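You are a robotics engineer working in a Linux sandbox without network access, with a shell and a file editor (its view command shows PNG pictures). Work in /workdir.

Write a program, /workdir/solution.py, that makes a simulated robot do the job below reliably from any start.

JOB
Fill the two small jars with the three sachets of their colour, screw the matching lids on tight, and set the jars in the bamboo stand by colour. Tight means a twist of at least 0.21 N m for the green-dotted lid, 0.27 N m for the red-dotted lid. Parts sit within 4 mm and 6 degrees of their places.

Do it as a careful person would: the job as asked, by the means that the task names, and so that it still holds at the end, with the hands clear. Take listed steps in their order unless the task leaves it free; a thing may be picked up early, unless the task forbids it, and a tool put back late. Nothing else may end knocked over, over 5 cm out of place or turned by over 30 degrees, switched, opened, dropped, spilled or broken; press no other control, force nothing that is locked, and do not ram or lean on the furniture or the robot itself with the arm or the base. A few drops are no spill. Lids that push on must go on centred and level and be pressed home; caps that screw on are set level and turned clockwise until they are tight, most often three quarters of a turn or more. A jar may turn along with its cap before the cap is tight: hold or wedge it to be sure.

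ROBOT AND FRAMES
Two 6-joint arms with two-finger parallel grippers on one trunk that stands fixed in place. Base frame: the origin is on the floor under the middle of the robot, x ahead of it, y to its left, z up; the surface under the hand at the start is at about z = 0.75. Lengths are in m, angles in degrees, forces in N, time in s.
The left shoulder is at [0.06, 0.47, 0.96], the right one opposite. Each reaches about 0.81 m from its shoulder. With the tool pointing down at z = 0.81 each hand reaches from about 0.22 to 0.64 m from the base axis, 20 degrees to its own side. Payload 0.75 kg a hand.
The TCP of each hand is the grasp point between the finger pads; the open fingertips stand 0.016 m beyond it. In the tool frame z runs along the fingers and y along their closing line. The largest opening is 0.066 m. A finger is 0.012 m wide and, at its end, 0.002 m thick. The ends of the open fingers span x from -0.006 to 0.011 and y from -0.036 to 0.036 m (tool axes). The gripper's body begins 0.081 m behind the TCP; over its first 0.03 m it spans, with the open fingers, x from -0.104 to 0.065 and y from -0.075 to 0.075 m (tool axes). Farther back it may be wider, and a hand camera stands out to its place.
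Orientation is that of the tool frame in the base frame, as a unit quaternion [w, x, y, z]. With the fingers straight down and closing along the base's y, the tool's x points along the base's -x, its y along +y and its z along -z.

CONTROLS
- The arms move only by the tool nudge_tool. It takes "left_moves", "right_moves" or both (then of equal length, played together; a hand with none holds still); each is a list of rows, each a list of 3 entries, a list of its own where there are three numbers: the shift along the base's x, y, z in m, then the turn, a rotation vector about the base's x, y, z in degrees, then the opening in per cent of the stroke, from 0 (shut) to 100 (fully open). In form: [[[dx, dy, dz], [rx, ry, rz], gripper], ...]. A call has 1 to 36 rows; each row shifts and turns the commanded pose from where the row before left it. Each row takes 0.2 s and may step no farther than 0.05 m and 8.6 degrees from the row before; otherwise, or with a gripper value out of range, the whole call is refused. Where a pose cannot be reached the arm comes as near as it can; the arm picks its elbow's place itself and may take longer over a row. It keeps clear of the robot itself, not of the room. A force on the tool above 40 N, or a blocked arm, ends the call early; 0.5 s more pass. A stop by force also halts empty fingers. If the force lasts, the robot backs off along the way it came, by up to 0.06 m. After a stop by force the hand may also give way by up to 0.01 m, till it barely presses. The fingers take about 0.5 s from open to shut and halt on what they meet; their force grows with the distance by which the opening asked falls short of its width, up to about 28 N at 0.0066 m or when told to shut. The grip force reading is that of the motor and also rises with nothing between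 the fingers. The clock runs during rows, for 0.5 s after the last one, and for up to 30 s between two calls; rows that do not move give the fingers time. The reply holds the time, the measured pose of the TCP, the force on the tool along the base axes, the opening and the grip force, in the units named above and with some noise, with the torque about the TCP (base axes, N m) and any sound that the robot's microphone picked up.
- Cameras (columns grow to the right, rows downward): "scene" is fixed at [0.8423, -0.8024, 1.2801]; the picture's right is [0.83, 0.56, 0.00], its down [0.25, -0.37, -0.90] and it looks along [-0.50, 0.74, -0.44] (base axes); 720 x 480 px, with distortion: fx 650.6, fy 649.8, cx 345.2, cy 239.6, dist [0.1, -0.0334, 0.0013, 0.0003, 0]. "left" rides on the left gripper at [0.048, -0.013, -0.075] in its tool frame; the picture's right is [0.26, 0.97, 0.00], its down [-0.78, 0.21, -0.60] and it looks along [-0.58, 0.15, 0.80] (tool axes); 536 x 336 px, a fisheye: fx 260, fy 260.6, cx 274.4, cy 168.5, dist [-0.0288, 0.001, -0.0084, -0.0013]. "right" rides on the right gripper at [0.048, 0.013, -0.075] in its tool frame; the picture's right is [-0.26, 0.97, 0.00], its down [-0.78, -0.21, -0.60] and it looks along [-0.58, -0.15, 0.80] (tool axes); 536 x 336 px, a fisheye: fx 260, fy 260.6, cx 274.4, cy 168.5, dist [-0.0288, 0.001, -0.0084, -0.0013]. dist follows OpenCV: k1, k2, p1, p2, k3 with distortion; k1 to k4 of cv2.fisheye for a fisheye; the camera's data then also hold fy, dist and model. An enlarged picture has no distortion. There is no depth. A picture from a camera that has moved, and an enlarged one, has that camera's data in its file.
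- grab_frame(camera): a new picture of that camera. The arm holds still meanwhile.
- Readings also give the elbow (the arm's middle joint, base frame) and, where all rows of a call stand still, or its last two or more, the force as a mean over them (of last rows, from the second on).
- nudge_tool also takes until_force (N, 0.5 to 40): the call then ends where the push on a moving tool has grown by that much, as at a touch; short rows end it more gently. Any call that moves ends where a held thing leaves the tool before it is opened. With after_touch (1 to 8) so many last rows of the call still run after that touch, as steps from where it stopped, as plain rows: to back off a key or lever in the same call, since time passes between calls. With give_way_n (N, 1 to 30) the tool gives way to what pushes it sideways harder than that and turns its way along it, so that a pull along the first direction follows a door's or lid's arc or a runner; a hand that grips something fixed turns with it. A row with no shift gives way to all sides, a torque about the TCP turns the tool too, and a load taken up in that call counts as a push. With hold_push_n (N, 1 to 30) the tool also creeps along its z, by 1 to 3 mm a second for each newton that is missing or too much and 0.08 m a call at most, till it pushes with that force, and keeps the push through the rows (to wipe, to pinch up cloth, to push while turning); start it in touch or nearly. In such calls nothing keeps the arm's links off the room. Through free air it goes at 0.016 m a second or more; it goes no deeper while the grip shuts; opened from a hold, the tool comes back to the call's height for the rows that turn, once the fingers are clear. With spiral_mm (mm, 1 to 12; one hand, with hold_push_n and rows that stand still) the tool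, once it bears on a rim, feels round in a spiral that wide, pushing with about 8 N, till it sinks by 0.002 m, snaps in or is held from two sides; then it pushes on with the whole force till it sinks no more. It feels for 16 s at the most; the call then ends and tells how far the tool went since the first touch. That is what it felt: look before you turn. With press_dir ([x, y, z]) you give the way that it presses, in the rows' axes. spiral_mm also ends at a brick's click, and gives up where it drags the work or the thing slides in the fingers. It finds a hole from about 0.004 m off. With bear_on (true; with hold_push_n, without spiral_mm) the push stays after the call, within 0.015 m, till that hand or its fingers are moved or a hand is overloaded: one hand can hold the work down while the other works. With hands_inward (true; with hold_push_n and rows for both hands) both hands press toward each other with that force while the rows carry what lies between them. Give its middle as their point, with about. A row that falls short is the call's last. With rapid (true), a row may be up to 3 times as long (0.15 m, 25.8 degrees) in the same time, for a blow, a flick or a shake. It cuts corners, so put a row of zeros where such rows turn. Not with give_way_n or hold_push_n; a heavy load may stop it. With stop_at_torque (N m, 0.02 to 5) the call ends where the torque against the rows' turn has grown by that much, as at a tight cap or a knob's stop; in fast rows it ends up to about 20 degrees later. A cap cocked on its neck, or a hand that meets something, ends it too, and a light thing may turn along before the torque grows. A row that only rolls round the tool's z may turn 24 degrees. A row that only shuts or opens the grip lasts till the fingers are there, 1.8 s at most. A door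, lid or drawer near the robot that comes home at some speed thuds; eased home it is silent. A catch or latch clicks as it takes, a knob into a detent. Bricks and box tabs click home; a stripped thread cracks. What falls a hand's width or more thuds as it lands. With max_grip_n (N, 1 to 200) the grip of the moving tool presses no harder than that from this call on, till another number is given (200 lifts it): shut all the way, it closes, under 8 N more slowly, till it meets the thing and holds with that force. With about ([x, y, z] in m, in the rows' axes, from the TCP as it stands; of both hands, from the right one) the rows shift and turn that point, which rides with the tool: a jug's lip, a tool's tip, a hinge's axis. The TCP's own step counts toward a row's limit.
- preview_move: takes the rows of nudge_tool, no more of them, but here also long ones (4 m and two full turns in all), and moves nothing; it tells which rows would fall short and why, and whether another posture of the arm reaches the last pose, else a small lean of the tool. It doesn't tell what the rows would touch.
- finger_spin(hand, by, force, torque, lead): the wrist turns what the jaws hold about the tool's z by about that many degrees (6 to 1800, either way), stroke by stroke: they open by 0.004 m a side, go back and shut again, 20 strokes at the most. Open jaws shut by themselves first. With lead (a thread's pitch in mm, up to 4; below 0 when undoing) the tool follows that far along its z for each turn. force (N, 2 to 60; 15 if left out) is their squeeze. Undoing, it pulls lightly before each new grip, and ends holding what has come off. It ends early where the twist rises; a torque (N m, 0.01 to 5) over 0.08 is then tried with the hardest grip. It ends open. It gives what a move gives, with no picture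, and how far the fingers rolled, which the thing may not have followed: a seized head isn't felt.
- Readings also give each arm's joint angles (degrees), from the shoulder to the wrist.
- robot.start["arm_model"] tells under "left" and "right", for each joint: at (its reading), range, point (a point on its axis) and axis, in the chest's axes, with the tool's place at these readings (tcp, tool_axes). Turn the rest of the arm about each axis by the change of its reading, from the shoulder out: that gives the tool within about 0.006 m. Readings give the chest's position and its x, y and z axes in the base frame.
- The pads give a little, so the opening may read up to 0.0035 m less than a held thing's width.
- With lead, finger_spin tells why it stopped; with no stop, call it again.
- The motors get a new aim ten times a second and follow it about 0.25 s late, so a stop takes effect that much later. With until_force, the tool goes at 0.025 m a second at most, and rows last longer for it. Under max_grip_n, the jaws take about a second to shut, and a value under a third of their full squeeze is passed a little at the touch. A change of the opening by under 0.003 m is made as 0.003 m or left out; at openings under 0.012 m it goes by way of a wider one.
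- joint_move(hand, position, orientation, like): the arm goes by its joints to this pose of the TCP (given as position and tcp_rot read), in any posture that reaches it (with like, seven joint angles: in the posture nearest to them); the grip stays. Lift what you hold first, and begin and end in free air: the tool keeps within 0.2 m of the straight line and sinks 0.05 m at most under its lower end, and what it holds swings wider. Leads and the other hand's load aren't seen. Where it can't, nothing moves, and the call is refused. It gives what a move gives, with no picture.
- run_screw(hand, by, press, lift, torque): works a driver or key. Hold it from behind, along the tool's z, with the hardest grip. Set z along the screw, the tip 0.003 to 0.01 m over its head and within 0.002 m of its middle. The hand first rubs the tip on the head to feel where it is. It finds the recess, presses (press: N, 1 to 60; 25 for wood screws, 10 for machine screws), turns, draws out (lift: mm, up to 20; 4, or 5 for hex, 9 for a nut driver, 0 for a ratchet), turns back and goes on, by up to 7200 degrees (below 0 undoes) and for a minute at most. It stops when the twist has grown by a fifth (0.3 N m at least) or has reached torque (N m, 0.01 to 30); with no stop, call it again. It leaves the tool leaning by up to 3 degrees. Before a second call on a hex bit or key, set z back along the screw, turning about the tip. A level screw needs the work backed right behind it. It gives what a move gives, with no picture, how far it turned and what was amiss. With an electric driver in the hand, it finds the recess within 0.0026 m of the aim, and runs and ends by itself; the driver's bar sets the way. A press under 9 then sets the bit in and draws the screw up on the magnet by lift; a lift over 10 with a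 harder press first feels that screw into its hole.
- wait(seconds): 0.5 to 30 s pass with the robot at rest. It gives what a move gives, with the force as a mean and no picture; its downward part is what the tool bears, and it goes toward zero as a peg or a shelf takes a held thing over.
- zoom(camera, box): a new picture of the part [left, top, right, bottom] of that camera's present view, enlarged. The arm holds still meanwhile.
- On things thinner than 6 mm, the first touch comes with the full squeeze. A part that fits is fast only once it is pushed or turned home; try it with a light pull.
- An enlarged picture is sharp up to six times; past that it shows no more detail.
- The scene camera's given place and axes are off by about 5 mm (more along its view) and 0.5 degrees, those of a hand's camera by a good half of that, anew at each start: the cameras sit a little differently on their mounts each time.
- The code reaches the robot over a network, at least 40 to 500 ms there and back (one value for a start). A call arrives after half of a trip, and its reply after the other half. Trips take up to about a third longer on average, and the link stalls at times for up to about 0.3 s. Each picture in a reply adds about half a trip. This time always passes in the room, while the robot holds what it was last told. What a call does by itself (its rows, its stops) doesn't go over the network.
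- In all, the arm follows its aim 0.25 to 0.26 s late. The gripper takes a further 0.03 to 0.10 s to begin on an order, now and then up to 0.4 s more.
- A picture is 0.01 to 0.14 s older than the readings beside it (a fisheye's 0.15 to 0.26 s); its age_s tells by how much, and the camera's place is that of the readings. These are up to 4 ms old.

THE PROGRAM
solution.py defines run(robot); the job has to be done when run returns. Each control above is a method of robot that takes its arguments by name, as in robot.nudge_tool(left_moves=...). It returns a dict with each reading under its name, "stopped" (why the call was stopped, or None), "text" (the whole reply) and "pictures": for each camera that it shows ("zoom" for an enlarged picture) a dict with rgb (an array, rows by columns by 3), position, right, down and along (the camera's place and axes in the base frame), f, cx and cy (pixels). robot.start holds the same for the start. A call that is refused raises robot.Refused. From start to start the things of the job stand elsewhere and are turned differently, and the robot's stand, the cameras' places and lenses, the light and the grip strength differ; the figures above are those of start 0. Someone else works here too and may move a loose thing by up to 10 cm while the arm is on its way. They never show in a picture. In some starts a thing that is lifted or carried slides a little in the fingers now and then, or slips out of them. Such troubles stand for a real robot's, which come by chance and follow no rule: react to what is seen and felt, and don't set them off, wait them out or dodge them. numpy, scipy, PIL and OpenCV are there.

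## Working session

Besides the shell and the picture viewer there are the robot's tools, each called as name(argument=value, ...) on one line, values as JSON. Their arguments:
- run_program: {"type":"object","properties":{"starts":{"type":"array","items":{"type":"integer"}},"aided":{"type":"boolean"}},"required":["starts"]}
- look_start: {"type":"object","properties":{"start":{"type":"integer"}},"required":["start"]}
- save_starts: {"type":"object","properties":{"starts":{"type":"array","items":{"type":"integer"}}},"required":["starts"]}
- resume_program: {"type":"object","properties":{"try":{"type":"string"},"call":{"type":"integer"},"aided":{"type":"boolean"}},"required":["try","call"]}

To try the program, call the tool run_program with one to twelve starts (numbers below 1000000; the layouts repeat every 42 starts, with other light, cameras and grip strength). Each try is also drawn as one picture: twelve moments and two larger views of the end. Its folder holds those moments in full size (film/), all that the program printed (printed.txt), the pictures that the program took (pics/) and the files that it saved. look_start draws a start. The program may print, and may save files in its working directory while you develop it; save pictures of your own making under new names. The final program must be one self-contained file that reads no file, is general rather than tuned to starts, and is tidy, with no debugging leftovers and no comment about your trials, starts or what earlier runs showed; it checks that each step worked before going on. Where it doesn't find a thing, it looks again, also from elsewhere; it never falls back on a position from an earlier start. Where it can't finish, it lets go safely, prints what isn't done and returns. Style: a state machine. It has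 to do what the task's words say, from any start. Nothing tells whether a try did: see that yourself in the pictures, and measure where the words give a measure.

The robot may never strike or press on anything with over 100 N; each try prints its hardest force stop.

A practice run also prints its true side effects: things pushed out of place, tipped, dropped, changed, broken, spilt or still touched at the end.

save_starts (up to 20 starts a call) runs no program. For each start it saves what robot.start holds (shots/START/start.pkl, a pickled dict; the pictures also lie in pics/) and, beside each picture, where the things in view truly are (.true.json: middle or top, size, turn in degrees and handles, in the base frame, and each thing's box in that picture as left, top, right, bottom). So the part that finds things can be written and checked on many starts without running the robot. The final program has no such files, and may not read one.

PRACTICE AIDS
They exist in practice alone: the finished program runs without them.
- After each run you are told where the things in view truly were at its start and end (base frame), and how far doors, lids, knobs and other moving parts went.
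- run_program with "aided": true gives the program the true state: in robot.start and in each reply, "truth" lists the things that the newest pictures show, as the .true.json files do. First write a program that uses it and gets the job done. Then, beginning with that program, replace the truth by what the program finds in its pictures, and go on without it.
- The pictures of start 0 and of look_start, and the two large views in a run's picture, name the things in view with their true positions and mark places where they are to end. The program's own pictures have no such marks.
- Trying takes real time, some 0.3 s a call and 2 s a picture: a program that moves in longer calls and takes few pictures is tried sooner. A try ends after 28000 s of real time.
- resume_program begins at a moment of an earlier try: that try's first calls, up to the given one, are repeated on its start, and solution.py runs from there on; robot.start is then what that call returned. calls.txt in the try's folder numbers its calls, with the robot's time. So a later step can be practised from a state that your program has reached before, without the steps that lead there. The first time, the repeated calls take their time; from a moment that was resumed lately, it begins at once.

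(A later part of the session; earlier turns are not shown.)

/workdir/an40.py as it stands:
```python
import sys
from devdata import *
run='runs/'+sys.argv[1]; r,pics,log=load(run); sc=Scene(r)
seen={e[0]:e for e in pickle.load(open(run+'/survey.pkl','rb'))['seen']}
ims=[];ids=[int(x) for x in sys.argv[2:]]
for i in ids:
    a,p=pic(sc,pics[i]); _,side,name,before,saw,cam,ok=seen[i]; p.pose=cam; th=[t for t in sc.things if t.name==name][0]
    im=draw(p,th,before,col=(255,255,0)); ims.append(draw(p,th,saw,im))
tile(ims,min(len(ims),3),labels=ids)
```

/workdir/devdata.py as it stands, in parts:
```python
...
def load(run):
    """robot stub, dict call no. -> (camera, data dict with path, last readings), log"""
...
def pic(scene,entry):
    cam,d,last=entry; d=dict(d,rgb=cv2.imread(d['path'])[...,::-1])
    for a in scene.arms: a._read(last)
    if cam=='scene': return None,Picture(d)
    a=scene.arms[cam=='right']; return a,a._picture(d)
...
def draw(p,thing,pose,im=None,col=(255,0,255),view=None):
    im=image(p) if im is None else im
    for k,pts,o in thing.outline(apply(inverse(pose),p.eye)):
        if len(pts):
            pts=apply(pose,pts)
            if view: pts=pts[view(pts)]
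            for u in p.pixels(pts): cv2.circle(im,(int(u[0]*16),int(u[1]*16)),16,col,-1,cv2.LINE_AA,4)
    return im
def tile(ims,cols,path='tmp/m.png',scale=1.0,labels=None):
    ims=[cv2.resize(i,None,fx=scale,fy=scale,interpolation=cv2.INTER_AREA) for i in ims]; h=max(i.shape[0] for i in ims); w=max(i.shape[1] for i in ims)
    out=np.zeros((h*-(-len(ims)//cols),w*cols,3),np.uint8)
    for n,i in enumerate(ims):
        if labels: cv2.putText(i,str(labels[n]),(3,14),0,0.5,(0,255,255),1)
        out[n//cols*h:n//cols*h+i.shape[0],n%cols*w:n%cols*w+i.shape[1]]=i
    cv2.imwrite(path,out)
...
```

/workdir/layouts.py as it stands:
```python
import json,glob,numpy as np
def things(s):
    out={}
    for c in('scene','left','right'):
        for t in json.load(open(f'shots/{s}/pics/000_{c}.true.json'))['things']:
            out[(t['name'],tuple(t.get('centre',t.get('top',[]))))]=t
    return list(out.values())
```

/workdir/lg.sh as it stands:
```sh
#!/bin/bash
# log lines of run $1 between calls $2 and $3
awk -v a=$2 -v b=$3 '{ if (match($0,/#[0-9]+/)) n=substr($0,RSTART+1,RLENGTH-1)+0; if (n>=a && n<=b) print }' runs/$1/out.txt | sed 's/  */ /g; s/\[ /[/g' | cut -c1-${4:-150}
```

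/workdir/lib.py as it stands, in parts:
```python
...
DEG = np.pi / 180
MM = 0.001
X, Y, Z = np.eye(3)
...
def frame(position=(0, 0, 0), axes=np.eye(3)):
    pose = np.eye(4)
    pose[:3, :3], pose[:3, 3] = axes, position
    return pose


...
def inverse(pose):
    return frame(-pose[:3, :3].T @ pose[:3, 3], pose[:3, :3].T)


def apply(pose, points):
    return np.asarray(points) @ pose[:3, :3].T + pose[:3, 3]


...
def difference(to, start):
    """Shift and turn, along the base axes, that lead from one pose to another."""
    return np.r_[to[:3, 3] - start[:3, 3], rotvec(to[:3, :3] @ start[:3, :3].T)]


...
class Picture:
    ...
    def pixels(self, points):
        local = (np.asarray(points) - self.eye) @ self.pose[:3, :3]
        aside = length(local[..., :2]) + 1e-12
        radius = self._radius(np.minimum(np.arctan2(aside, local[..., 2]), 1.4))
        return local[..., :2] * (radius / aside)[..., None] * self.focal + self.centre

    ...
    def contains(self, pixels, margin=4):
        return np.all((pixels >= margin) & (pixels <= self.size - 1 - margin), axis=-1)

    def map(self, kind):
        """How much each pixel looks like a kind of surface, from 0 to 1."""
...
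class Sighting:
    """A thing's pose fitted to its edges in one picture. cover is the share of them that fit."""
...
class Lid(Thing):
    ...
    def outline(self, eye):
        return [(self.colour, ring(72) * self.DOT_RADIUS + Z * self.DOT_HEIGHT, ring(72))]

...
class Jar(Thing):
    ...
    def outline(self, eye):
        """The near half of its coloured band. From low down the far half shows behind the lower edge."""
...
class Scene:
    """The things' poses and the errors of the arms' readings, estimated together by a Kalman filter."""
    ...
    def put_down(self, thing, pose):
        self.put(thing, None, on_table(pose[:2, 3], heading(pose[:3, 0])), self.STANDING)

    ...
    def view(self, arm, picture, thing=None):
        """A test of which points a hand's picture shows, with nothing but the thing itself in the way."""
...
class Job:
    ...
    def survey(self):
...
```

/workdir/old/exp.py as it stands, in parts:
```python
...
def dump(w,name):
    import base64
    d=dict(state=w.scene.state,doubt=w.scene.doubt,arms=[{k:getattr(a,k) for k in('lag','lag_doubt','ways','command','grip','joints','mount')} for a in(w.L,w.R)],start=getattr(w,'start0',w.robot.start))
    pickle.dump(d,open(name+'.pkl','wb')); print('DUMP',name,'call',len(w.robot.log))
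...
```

```bash
cd /workdir && ./lg.sh 021_start18 0 64 150 | sed 's/saw.*now.*ERR/ERR/; s/tilt.*//; s/-dotted//' | cut -c1-70; for d in runs/021*; do echo -n "$(basename $d): "; awk '/choose_step/{exit} /sight l stand OK/{n++} END{printf "%d left-stand ", n}' $d/out.txt; grep -m1 -A6 " insert_sachet " $d/out.txt | grep -E "sight l .* jar|sight r sachet" | sed 's/.*sight//; s/now.*//' | tr -s ' ' | tr '\n' ';'; echo; done
```

```text
#0 survey t 0 open 66.0 66.0
 #4 tips right True 0.97 [-1.9 -1.5 -1.7]
 #5 sight r stand OK cov 1.00 odd 0.5 ERR [1.6 -0.8 0. ] 
 #6 sight r green lid OK cov 1.00 odd 1.4 ERR [-1.8 3. -0.1] 
 #7 sight r red lid OK cov 1.00 odd 0.8 ERR [-2.6 2.8 -0.1] 
 #8 sight r green jar OK cov 0.86 odd 1.4 ERR [-4.9 0.3 -0.1] 
 #9 sight r red jar OK cov 0.88 odd 2.6 ERR [-4. -1.7 0.1] 
 #12 sight r stand OK cov 1.00 odd 2.0 ERR [-2.4 3. 0.1] 
 #13 sight r green lid OK cov 1.00 odd 0.8 ERR [-2.9 2.4 -0.1] 
 #14 sight r green jar OK cov 0.80 odd 1.5 ERR [-3.7 2.5 -0.2] 
 #15 sight r red jar OK cov 0.82 odd 1.7 ERR [-4.8 1.8 0.1] 
 #18 sight r stand OK cov 1.00 odd 1.6 ERR [-3.3 2.5 0.1] 
 #19 sight r green lid OK cov 1.00 odd 0.9 ERR [-3.1 2. -0. ] 
 #20 sight r red lid OK cov 1.00 odd 1.2 ERR [-2.1 2. 0. ] 
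 #21 sight r green jar OK cov 0.98 odd 0.7 ERR [-3. 2.7 -0.2] 
 #22 sight r red jar OK cov 0.88 odd 2.2 ERR [-4.3 2. 0.1] 
 #25 sight r stand OK cov 0.99 odd 2.8 ERR [-4. 3.2 0.2] 
 #26 sight r green lid OK cov 1.00 odd 1.9 ERR [-3.6 2.7 -0. ] 
 #27 sight r green jar OK cov 0.84 odd 1.3 ERR [-3.4 3.2 -0.2] 
 #28 sight r red jar OK cov 0.86 odd 1.9 ERR [-4.2 2.4 0.1] 
 #31 sight r stand OK cov 0.97 odd 4.7 ERR [-5.1 1.7 0.3] 
 #32 sight r green lid OK cov 1.00 odd 1.1 ERR [-4.6 1.3 -0.1] 
 #33 sight r green jar OK cov 0.96 odd 2.4 ERR [-4.1 2.4 -0.3] 
 #34 sight r red jar OK cov 0.93 odd 2.1 ERR [-4.7 1.8 0. ] 
 #37 sight r stand OK cov 1.00 odd 1.8 ERR [-4.3 2.4 0.3] 
 #38 sight r green lid OK cov 1.00 odd 1.0 ERR [-4. 1.8 -0.1] 
 #39 sight r red lid OK cov 1.00 odd 1.7 ERR [-3.3 1.5 -0.1] 
 #40 sight r green jar OK cov 0.86 odd 1.4 ERR [-4. 2.6 -0.3] 
 #41 sight r red jar NO cov 0.81 odd 9.7 ERR [-4.9 1.7 0. ] 
 #45 tips left True 0.88 [1.7 0.2 9.6]
 #46 sight l rack OK cov 0.81 odd 2.3 ERR [38.2 7.1 0. ] 
 #49 sight l stand NO cov 0.00 odd -1.0 ERR [-4.6 2.4 0.3] 
 #50 sight l rack OK cov 0.85 odd 3.5 ERR [28.9 -5.8 0. ] 
 #53 sight l stand NO cov 1.00 odd 7.2 ERR [-4.6 2.4 0.3] 
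 #54 sight l rack OK cov 0.98 odd 6.7 ERR [18.3 -1.8 0.1] 
 #57 sight l stand NO cov 1.00 odd 7.0 ERR [-4.6 2.4 0.3] 
 #58 sight l rack OK cov 1.00 odd 3.2 ERR [15.1 5.2 -0. ] 
 #61 sight l rack OK cov 0.93 odd 5.7 ERR [10.7 7.2 0.2] 
 #64 sight l rack OK cov 0.61 odd 2.9 ERR [11. 8.5 0.2] 
#64 choose_step t 88 open 66.0 66.0
#64 take_jar green jar t 88 open 66.0 66.0
021_start0: 4 left-stand  l green jar OK cov 0.72 odd 1.9 saw [2.6 0.7 0.9] ; r sachet OK cov 0.74 odd 1.1 saw [-0.4 0.2 0.4] ;
021_start11: 3 left-stand  l red jar OK cov 0.65 odd 2.5 saw [ 2.9 1.4 -0.4] ; r sachet OK cov 0.60 odd 1.3 saw [-1.1 1.4 0.8] ;
021_start13: 3 left-stand  l green jar OK cov 0.68 odd 2.7 saw [-2.8 0.5 -2.4] ; r sachet OK cov 0.63 odd 2.2 saw [1. 1.8 4.5] ;
021_start14: 2 left-stand  l green jar OK cov 0.49 odd 6.6 saw [-2.7 -1.6 -1.7] ; r sachet OK cov 0.80 odd 2.7 saw [-0.3 -3. -5.7] ;
021_start15: 3 left-stand  l green jar NO cov 0.00 odd -1.0 saw [-0.6 -2.6 2.5] ; r sachet OK cov 0.55 odd 0.9 saw [-4.2 3.3 -0.4] ;
021_start16: 3 left-stand  l red jar OK cov 0.71 odd 3.3 saw [-0.4 2.1 -2. ] ; r sachet OK cov 0.74 odd 0.3 saw [-0.6 0.2 -0.7] ;
021_start18: 0 left-stand  l green jar NO cov 0.00 odd -1.0 saw [ -2.8 -3. -10.6] ; r sachet NO cov 0.25 odd -1.0 saw [-6.4 6.1 1.1] ; r sachet NO cov 0.49 odd -1.0 saw [-5.6 18.1 23.1] ;
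021_start19: 5 left-stand  l red jar OK cov 0.42 odd 4.4 saw [0.8 0.3 2.8] ; r sachet OK cov 0.73 odd 1.1 saw [-1.3 0.2 -0.6] ;
021_start5: 5 left-stand  l green jar OK cov 0.77 odd 2.8 saw [2.6 0.6 1.8] ; r sachet OK cov 0.55 odd 1.1 saw [-3.2 1.9 -1. ] ;
021_start7: 4 left-stand  l green jar OK cov 0.69 odd 1.6 saw [ 1.3 -0. -0.8] ; r sachet OK cov 0.87 odd 6.1 saw [ -3.3 -4.2 -14. ] ;
```

```bash
cd /workdir && grep -h "tips" runs/019*/out.txt runs/020*/out.txt runs/021*/out.txt | sed 's/.*tips//' | tr -s ' ' | sort -u | awk '{printf "%s;", $0} NR%4==0{print ""}'; cat > an54.py <<'EOF'
from devdata import *
import sys
ims=[]
for a in sys.argv[1:]:
    run,i=a.split(':'); r,pics,log=load('runs/'+run); sc=Scene(r); arm,p=pic(sc,pics[int(i)]); tips=sc.fingertips[arm]
    s=Sighting(p,tips,arm.pose,lambda x:p.contains(p.pixels(x)),(30,10,4)); d=difference(inverse(arm.pose)@s.pose,frame())
    print(a,s.cover,d[:3]*1000,d[3:]/DEG,np.sqrt(np.diag(np.linalg.inv(s.information)))*[1e3,1e3,1e3,57,57,57])
    p.rgb=np.clip(255*(p.rgb/255)**0.6,0,255); ims.append(draw(p,tips,s.pose,draw(p,tips,arm.pose,col=(255,255,0))))
tile(ims,3)
EOF
python an54.py 021_start18:45 021_start18:4 021_start5:4
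```

```text
 left True 0.81 [ 1.5 -1.4 -5.2]; left True 0.88 [1.7 0.2 9.6]; left True 0.94 [-0.1 2.1 -5.3]; left True 0.96 [-0.1 2.1 -5.4];
 left True 0.97 [ 0.4 0.7 -5.2]; left True 0.99 [ 0.2 2.8 -7.7]; left True 0.99 [ 0.5 0.7 -5.2]; left True 0.99 [ 2.2 1.3 -1.1];
 left True 0.99 [-0. 2.1 -5.3]; left True 0.99 [-1. -0.4 -0.3]; left True 0.99 [0.4 4.3 0.3]; left True 1.00 [ 0.2 2.8 -7.7];
 left True 1.00 [ 0.3 -0.1 2.3]; left True 1.00 [ 0.5 0.7 -5.2]; left True 1.00 [-0.5 0.5 0.8]; left True 1.00 [-0.6 2.2 1. ];
 left True 1.00 [-0.7 1.1 0.6]; left True 1.00 [-1. 1.1 0.7]; left True 1.00 [-1.1 1.2 0.7]; left True 1.00 [-1.4 -0. -5.1];
 left True 1.00 [0. 2.6 1.8]; left True 1.00 [1.1 1.6 0.4]; left True 1.00 [2. 1.9 3.8]; right True 0.96 [ 0.2 1.1 -2.6];
 right True 0.97 [-0.4 -0.6 -0.6]; right True 0.97 [-1.9 -1.5 -1.7]; right True 0.99 [ 0.6 -1.1 1.9]; right True 0.99 [ 0.6 -1.2 1.9];
 right True 0.99 [ 0.9 1.6 -5.9]; right True 0.99 [ 1.5 -1.5 -3.2]; right True 0.99 [-0.2 1.6 -0.5]; right True 0.99 [-0.8 1.6 0.7];
 right True 1.00 [ 1.1 0.2 -1.6]; right True 1.00 [ 1.7 -1.7 -0.8]; right True 1.00 [ 2.3 -1.8 3.5]; right True 1.00 [-0.4 1. 0.3];
 right True 1.00 [-0.4 1.1 0.3]; right True 1.00 [-0.4 1.2 3.3]; right True 1.00 [-0.7 -0.8 -4.3]; right True 1.00 [-2.2 1.1 -4.6];
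 right True 1.00 [-2.9 -0. 5. ]; right True 1.00 [0.1 0.6 4.6];021_start18:45 0.875 [ 5.4 -3.2 -7.9] [1.2 0.1 0.7] [0.1 0.2 0.2 0.5 0.6 0.3]
021_start18:4 0.9722222222222222 [-2.7  1.3  0.3] [-0.2 -0.1 -0.4] [0.1 0.3 0.2 0.6 0.6 0.4]
021_start5:4 0.9861111111111112 [0.9 0.5 1.3] [-0.2  0.2 -0.6] [0.1 0.2 0.2 0.6 0.6 0.3]
```

View /workdir/tmp/m.png

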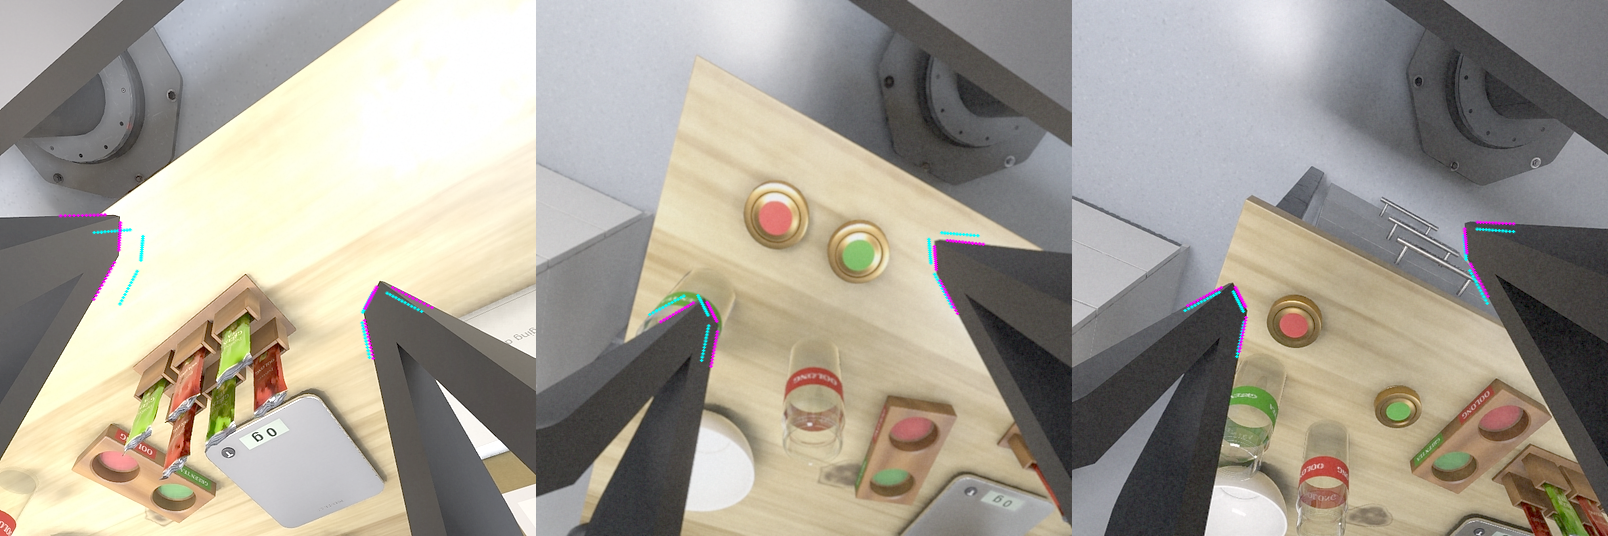

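```bash
cd /workdir && python an40.py 021_start18 46 49 50 54 61 64 && python - <<'EOF'
import cv2
im=cv2.imread('/workdir/tmp/m.png'); cv2.imwrite('/workdir/tmp/m.png',cv2.resize(im,None,fx=0.9,fy=0.9,interpolation=cv2.INTER_AREA))
EOF
```

```text
(no output)
```

View /workdir/tmp/m.png

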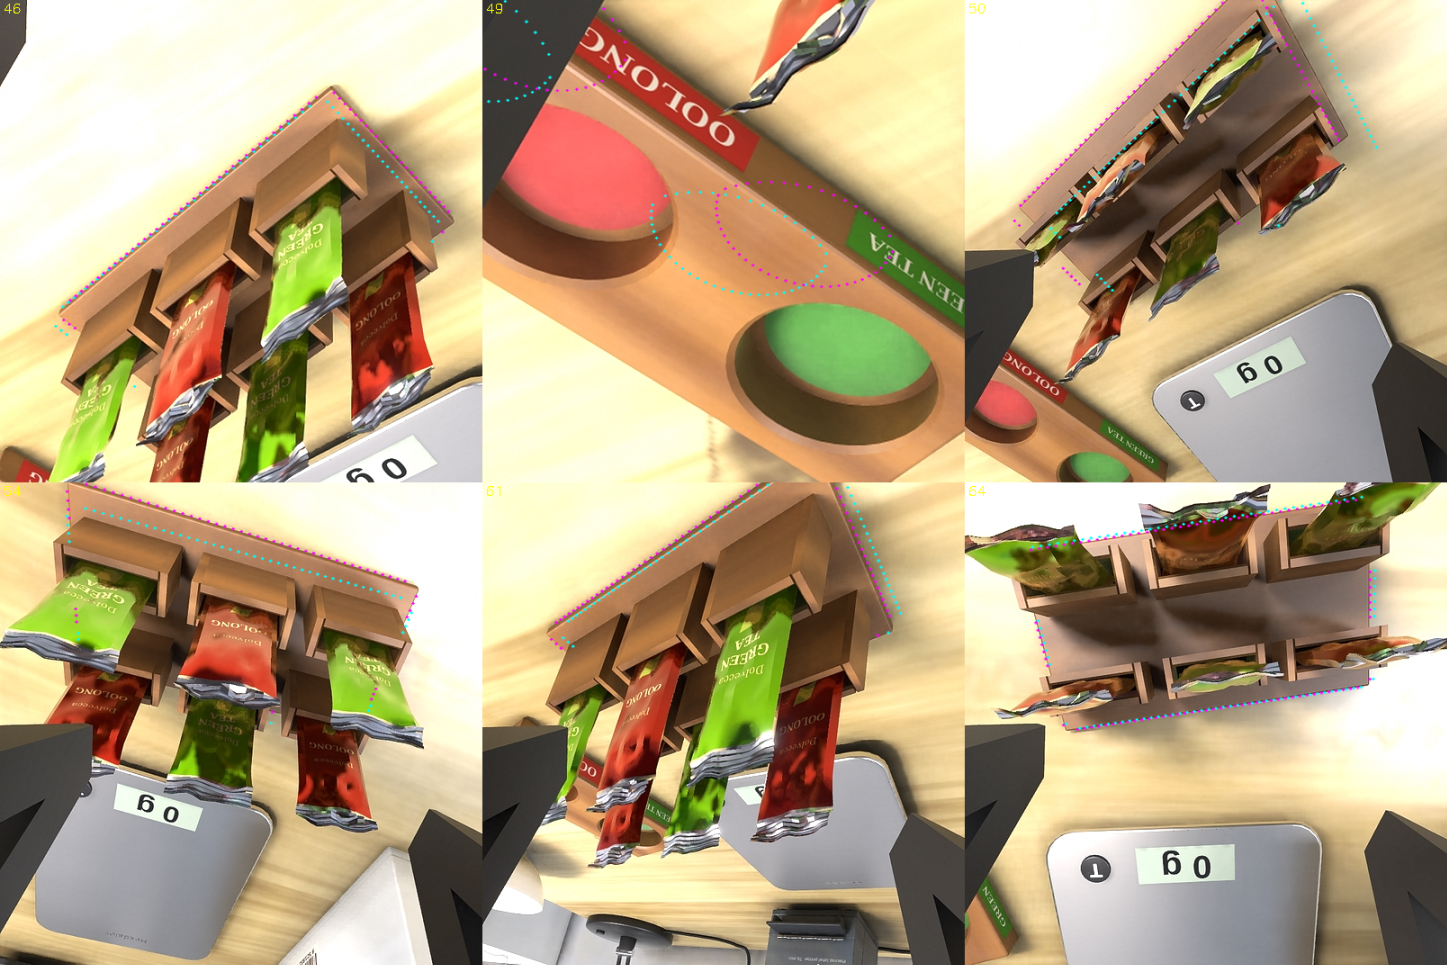

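```bash
cd /workdir && cat > an55.py <<'EOF'
from devdata import *
run='runs/021_start18'; r,pics,log=load(run); sc=Scene(r)
seen={e[0]:e for e in pickle.load(open(run+'/survey.pkl','rb'))['seen']}
ims=[]
for i in (46,50):
    a,p=pic(sc,pics[i]); _,side,name,before,saw,cam,ok=seen[i]; p.pose=cam
    ims+=[draw(p,sc.rack,saw)[:330],cv2.cvtColor((p.map('brown')*255).astype(np.uint8),cv2.COLOR_GRAY2BGR)[:330]]
tile(ims,2,scale=1.3)
EOF
python an55.py; cat replay.py | head -50
```

```text
from devdata import *
from layouts import things
def truth(s):
    T=things(s%42); o={}
    for t in T:
        for k,n in(('stand','stand'),('rack','rack'),('green-dotted','green-dotted lid'),('red-dotted','red-dotted lid')):
            if k in t['name']: o[n]=on_table(t['centre'],t['yaw']*DEG)
    o['jars']=[on_table(t['centre']) for t in T if t['name']=='small jar']; return o
def replay(run,verbose=False,ims=None,only=None):
    r,pics,log=load(run); sc=Scene(r); seen={e[0]:e for e in pickle.load(open(run+'/survey.pkl','rb'))['seen']}; odd=[]
    for i in sorted(pics):
        if pics[i][1]['kind']!='zoom': continue
        a,p=pic(sc,pics[i])
        if i not in seen:
            s=Sighting(p,sc.fingertips[a],a.pose,lambda x:p.contains(p.pixels(x)),(30,10,4)); sc.absorb(a,sc.fingertips[a],s); continue
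        _,side,name,before,saw,cam,ok=seen[i]; th=[t for t in sc.loose if t.name==name][0]
        guess=p.pose@inverse(cam)@saw
        if not th.found:
            if not ok: continue
            sc.put_down(th,guess)
        s=Sighting(p,th,p.match(th,guess if ok else th.pose,0.006 if ok else 0.02)[1],sc.view(a,p,th)); good=s.cover>th.least_cover and sc.absorb(a,th,s)
        odd.append((name,getattr(s,'oddness',-1),s.cover))
        if verbose: print(i,side,name,'%.2f %.1f'%(s.cover,getattr(s,'oddness',-1)),good,pz(th.pose),'raw',pz(s.pose))
        if ims is not None and name==only: ims.append((i,draw(p,th,th.pose,view=sc.view(a,p,th))))
    return sc,odd
def errors(sc,s):
    T=truth(s); out=''
    for th in sc.loose:
        if th.found:
            t=T.get(th.name); t=min(T['jars'],key=lambda j:apart(j,th.pose)) if t is None else t
            out+=' %s%s'%(th.name[:1]+th.name[-3],(th.pose[:2,3]-t[:2,3])*1000)+('' if th.is_round else '%.1f'%(wrap(heading(th.pose[:3,0])-heading(t[:3,0]),np.pi)/DEG))
    return out
if __name__=='__main__':
    import sys
    for run in sys.argv[1:]:
        sc,odd=replay(run); print(run[-8:],errors(sc,int(run.split('start')[1])))
        print('     ',{n:np.round([o for m,o,c in odd if m==n],1).tolist() for n in('stand','rack')})
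```

View /workdir/tmp/m.png

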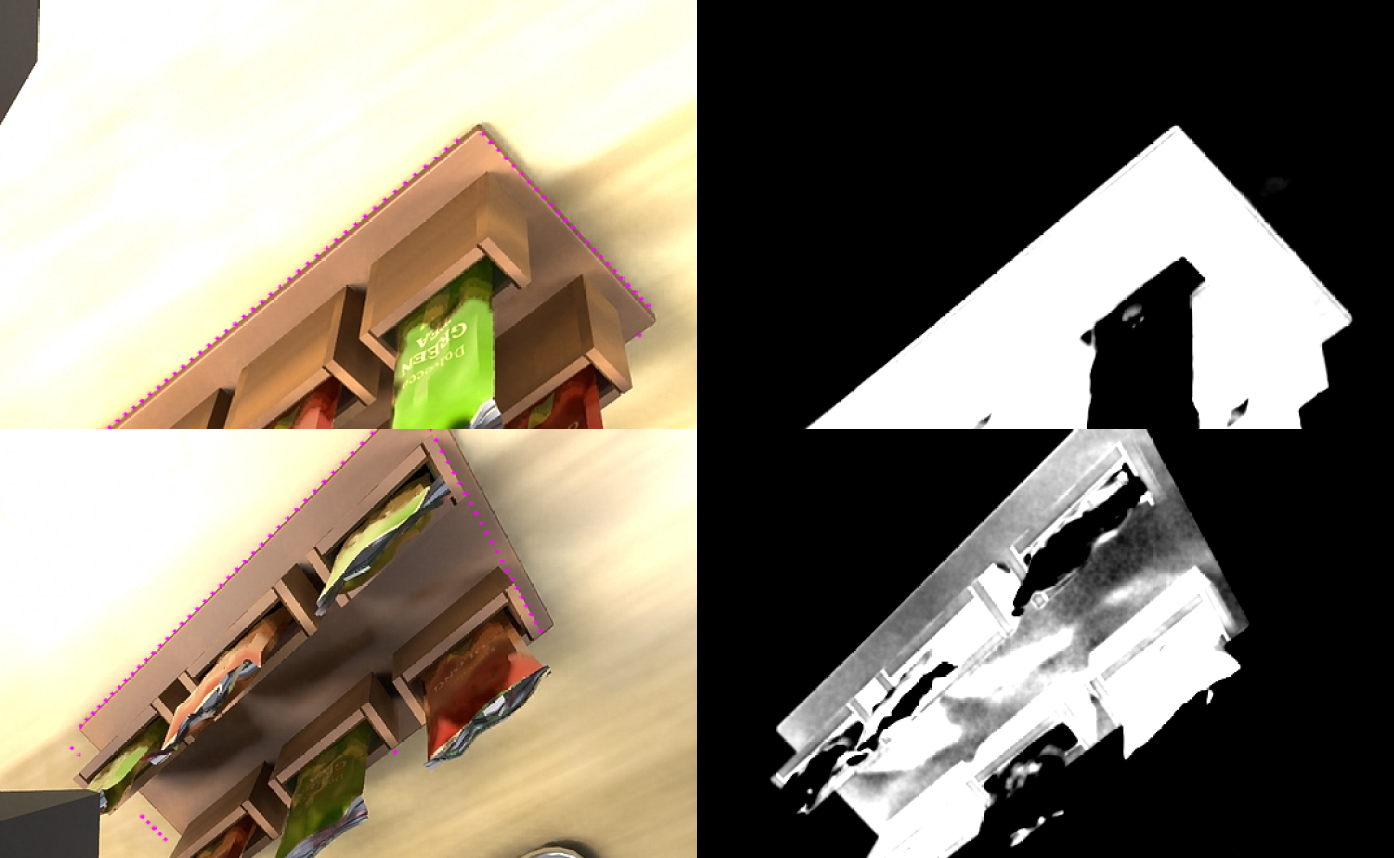

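```bash
cd /workdir && cat > an56.py <<'EOF'
from devdata import *
D=[]
for run in sorted(glob.glob('runs/019*')+glob.glob('runs/021*')):
    r,pics,log=load(run); sc=Scene(r)
    for n,side,name,before,saw,cam,ok in pickle.load(open(run+'/survey.pkl','rb'))['seen']:
        if name!='rack' or not ok or n>200: continue
        a,p=pic(sc,pics[n]); p.pose=cam; sc.put_down(sc.rack,saw); 
        (_,pts,out),=sc.rack.outline(apply(inverse(saw),p.eye)); ok=sc.view(a,p,sc.rack)(apply(saw,pts))
        L=np.log(cv2.GaussianBlur(p.rgb,(0,0),0.9)+10)
        def f(off):
            px=p.pixels(apply(saw,(pts+out*off)[ok])).round().astype(int); px=np.clip(px,0,p.size-1); return L[px[:,1],px[:,0]]
        D.append((run[5:],n,f(-2*MM),f(2*MM),L[::6,::6].reshape(-1,3)))
pickle.dump(D,open('tmp/rack.pkl','wb')); print(len(D))
EOF
python an56.py; cat > an57.py <<'EOF'
import pickle,numpy as np
D=pickle.load(open('tmp/rack.pkl','rb'))
def ev(name,fn):
    c=[];i_=[];o_=[]
    for run,n,I,O,A in D:
        vi,vo=fn(I,A),fn(O,A); c.append(np.percentile(np.clip(vi,0,1)-np.clip(vo,0,1),20)); i_.append(np.percentile(vi,15)); o_.append(np.percentile(vo,85))
    print('%-22s'%name,'contrast',np.percentile(c,[0,3,10,50]).round(2),'in',np.percentile(i_,[0,3,10,50]).round(2),'out',np.percentile(o_,[50,90,97,100]).round(2))
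def old(L,A):
    r,g,b=A.T; t=(g-b>0.1)&(np.abs(r-g-0.12)<0.1)&(r>np.log(120)); return (L[:,0]-L[:,1]-np.median(np.append((r-g)[t],0.1))-0.04)/0.1
ev('old',old)
for k in (0.15,0.25,0.35,0.5):
  for off,w in ((0.03,0.08),(0.02,0.1)):
    def new(L,A):
        r,g,b=A.T; t=(g-b>0.1)&(np.abs(r-g-0.12)<0.1)&(r>np.log(120))&(r<np.log(255)); h=lambda X:X[:,0]-X[:,1]-k*(X[:,1]-X[:,2])
        return (h(L)-np.median(np.append(h(A)[t],0.1-k*.3))-off)/w
    ev('k %.2f %.2f %.2f'%(k,off,w),new)
EOF
python an57.py
```

```text
194
old                    contrast [0.   0.24 0.47 0.9 ] in [-0.59  0.23  0.46  0.91] out [-0.35 -0.09  0.16  0.34]
k 0.15 0.03 0.08       contrast [0.   0.72 0.91 1.  ] in [-0.58  0.71  0.93  1.32] out [-0.34 -0.06  0.13  0.84]
k 0.15 0.02 0.10       contrast [0.   0.68 0.83 1.  ] in [-0.37  0.67  0.85  1.15] out [-0.17  0.05  0.21  0.77]
k 0.25 0.03 0.08       contrast [0.  0.9 1.  1. ] in [-0.53  0.9   1.09  1.36] out [-0.32 -0.11 -0.    1.04]
k 0.25 0.02 0.10       contrast [0.   0.82 0.95 1.  ] in [-0.33  0.82  0.97  1.19] out [-0.16  0.01  0.1   0.94]
k 0.35 0.03 0.08       contrast [0.   0.99 1.   1.  ] in [-0.5   1.03  1.21  1.34] out [-0.27 -0.15 -0.07  1.24]
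k 0.35 0.02 0.10       contrast [0.   0.89 1.   1.  ] in [-0.3   0.93  1.07  1.17] out [-0.12 -0.02  0.04  1.09]
k 0.50 0.03 0.08       contrast [0.   0.82 0.96 1.  ] in [-0.53  0.92  1.04  1.42] out [-0.22 -0.02  0.1   1.47]
k 0.50 0.02 0.10       contrast [0.   0.76 0.87 1.  ] in [-0.33  0.84  0.93  1.23] out [-0.07  0.08  0.18  1.28]
```

```bash
cd /workdir && ls && wc -l src/*.py
```

```text
__pycache__
allfake.sh
an1.py
an10.py
an11.py
an12.py
an13.py
an14.py
an15.py
an16.py
an17.py
an18.py
an19.py
an2.py
an20.py
an21.py
an22.py
an23.py
an24.py
an3.py
an30.py
an31.py
an32.py
an33.py
an34.py
an35.py
an36.py
an37.py
an4.py
an40.py
an41.py
an42.py
an43.py
an44.py
an45.py
an46.py
an47.py
an48.py
an5.py
an50.py
an51.py
an52.py
an53.py
an54.py
an55.py
an56.py
an57.py
an6.py
an7.py
an8.py
an9.py
body.py
build.sh
devdata.py
devlib.py
edit.py
fake.py
geo.py
layouts.py
lg.sh
lib.py
mont.py
old
pics
pk.py
plot.py
replay.py
runs
shots
solution.py
src
start0
t1.py
tmp
tools_montage.py
tr.sh
  216 src/00_base.py
  149 src/10_picture.py
  237 src/20_arm.py
  168 src/30_things.py
  194 src/40_scene.py
   50 src/45_table.py
  258 src/50_plans.py
   88 src/55_scout.py
  440 src/60_job.py
  104 src/dev.py
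 1904 total
```

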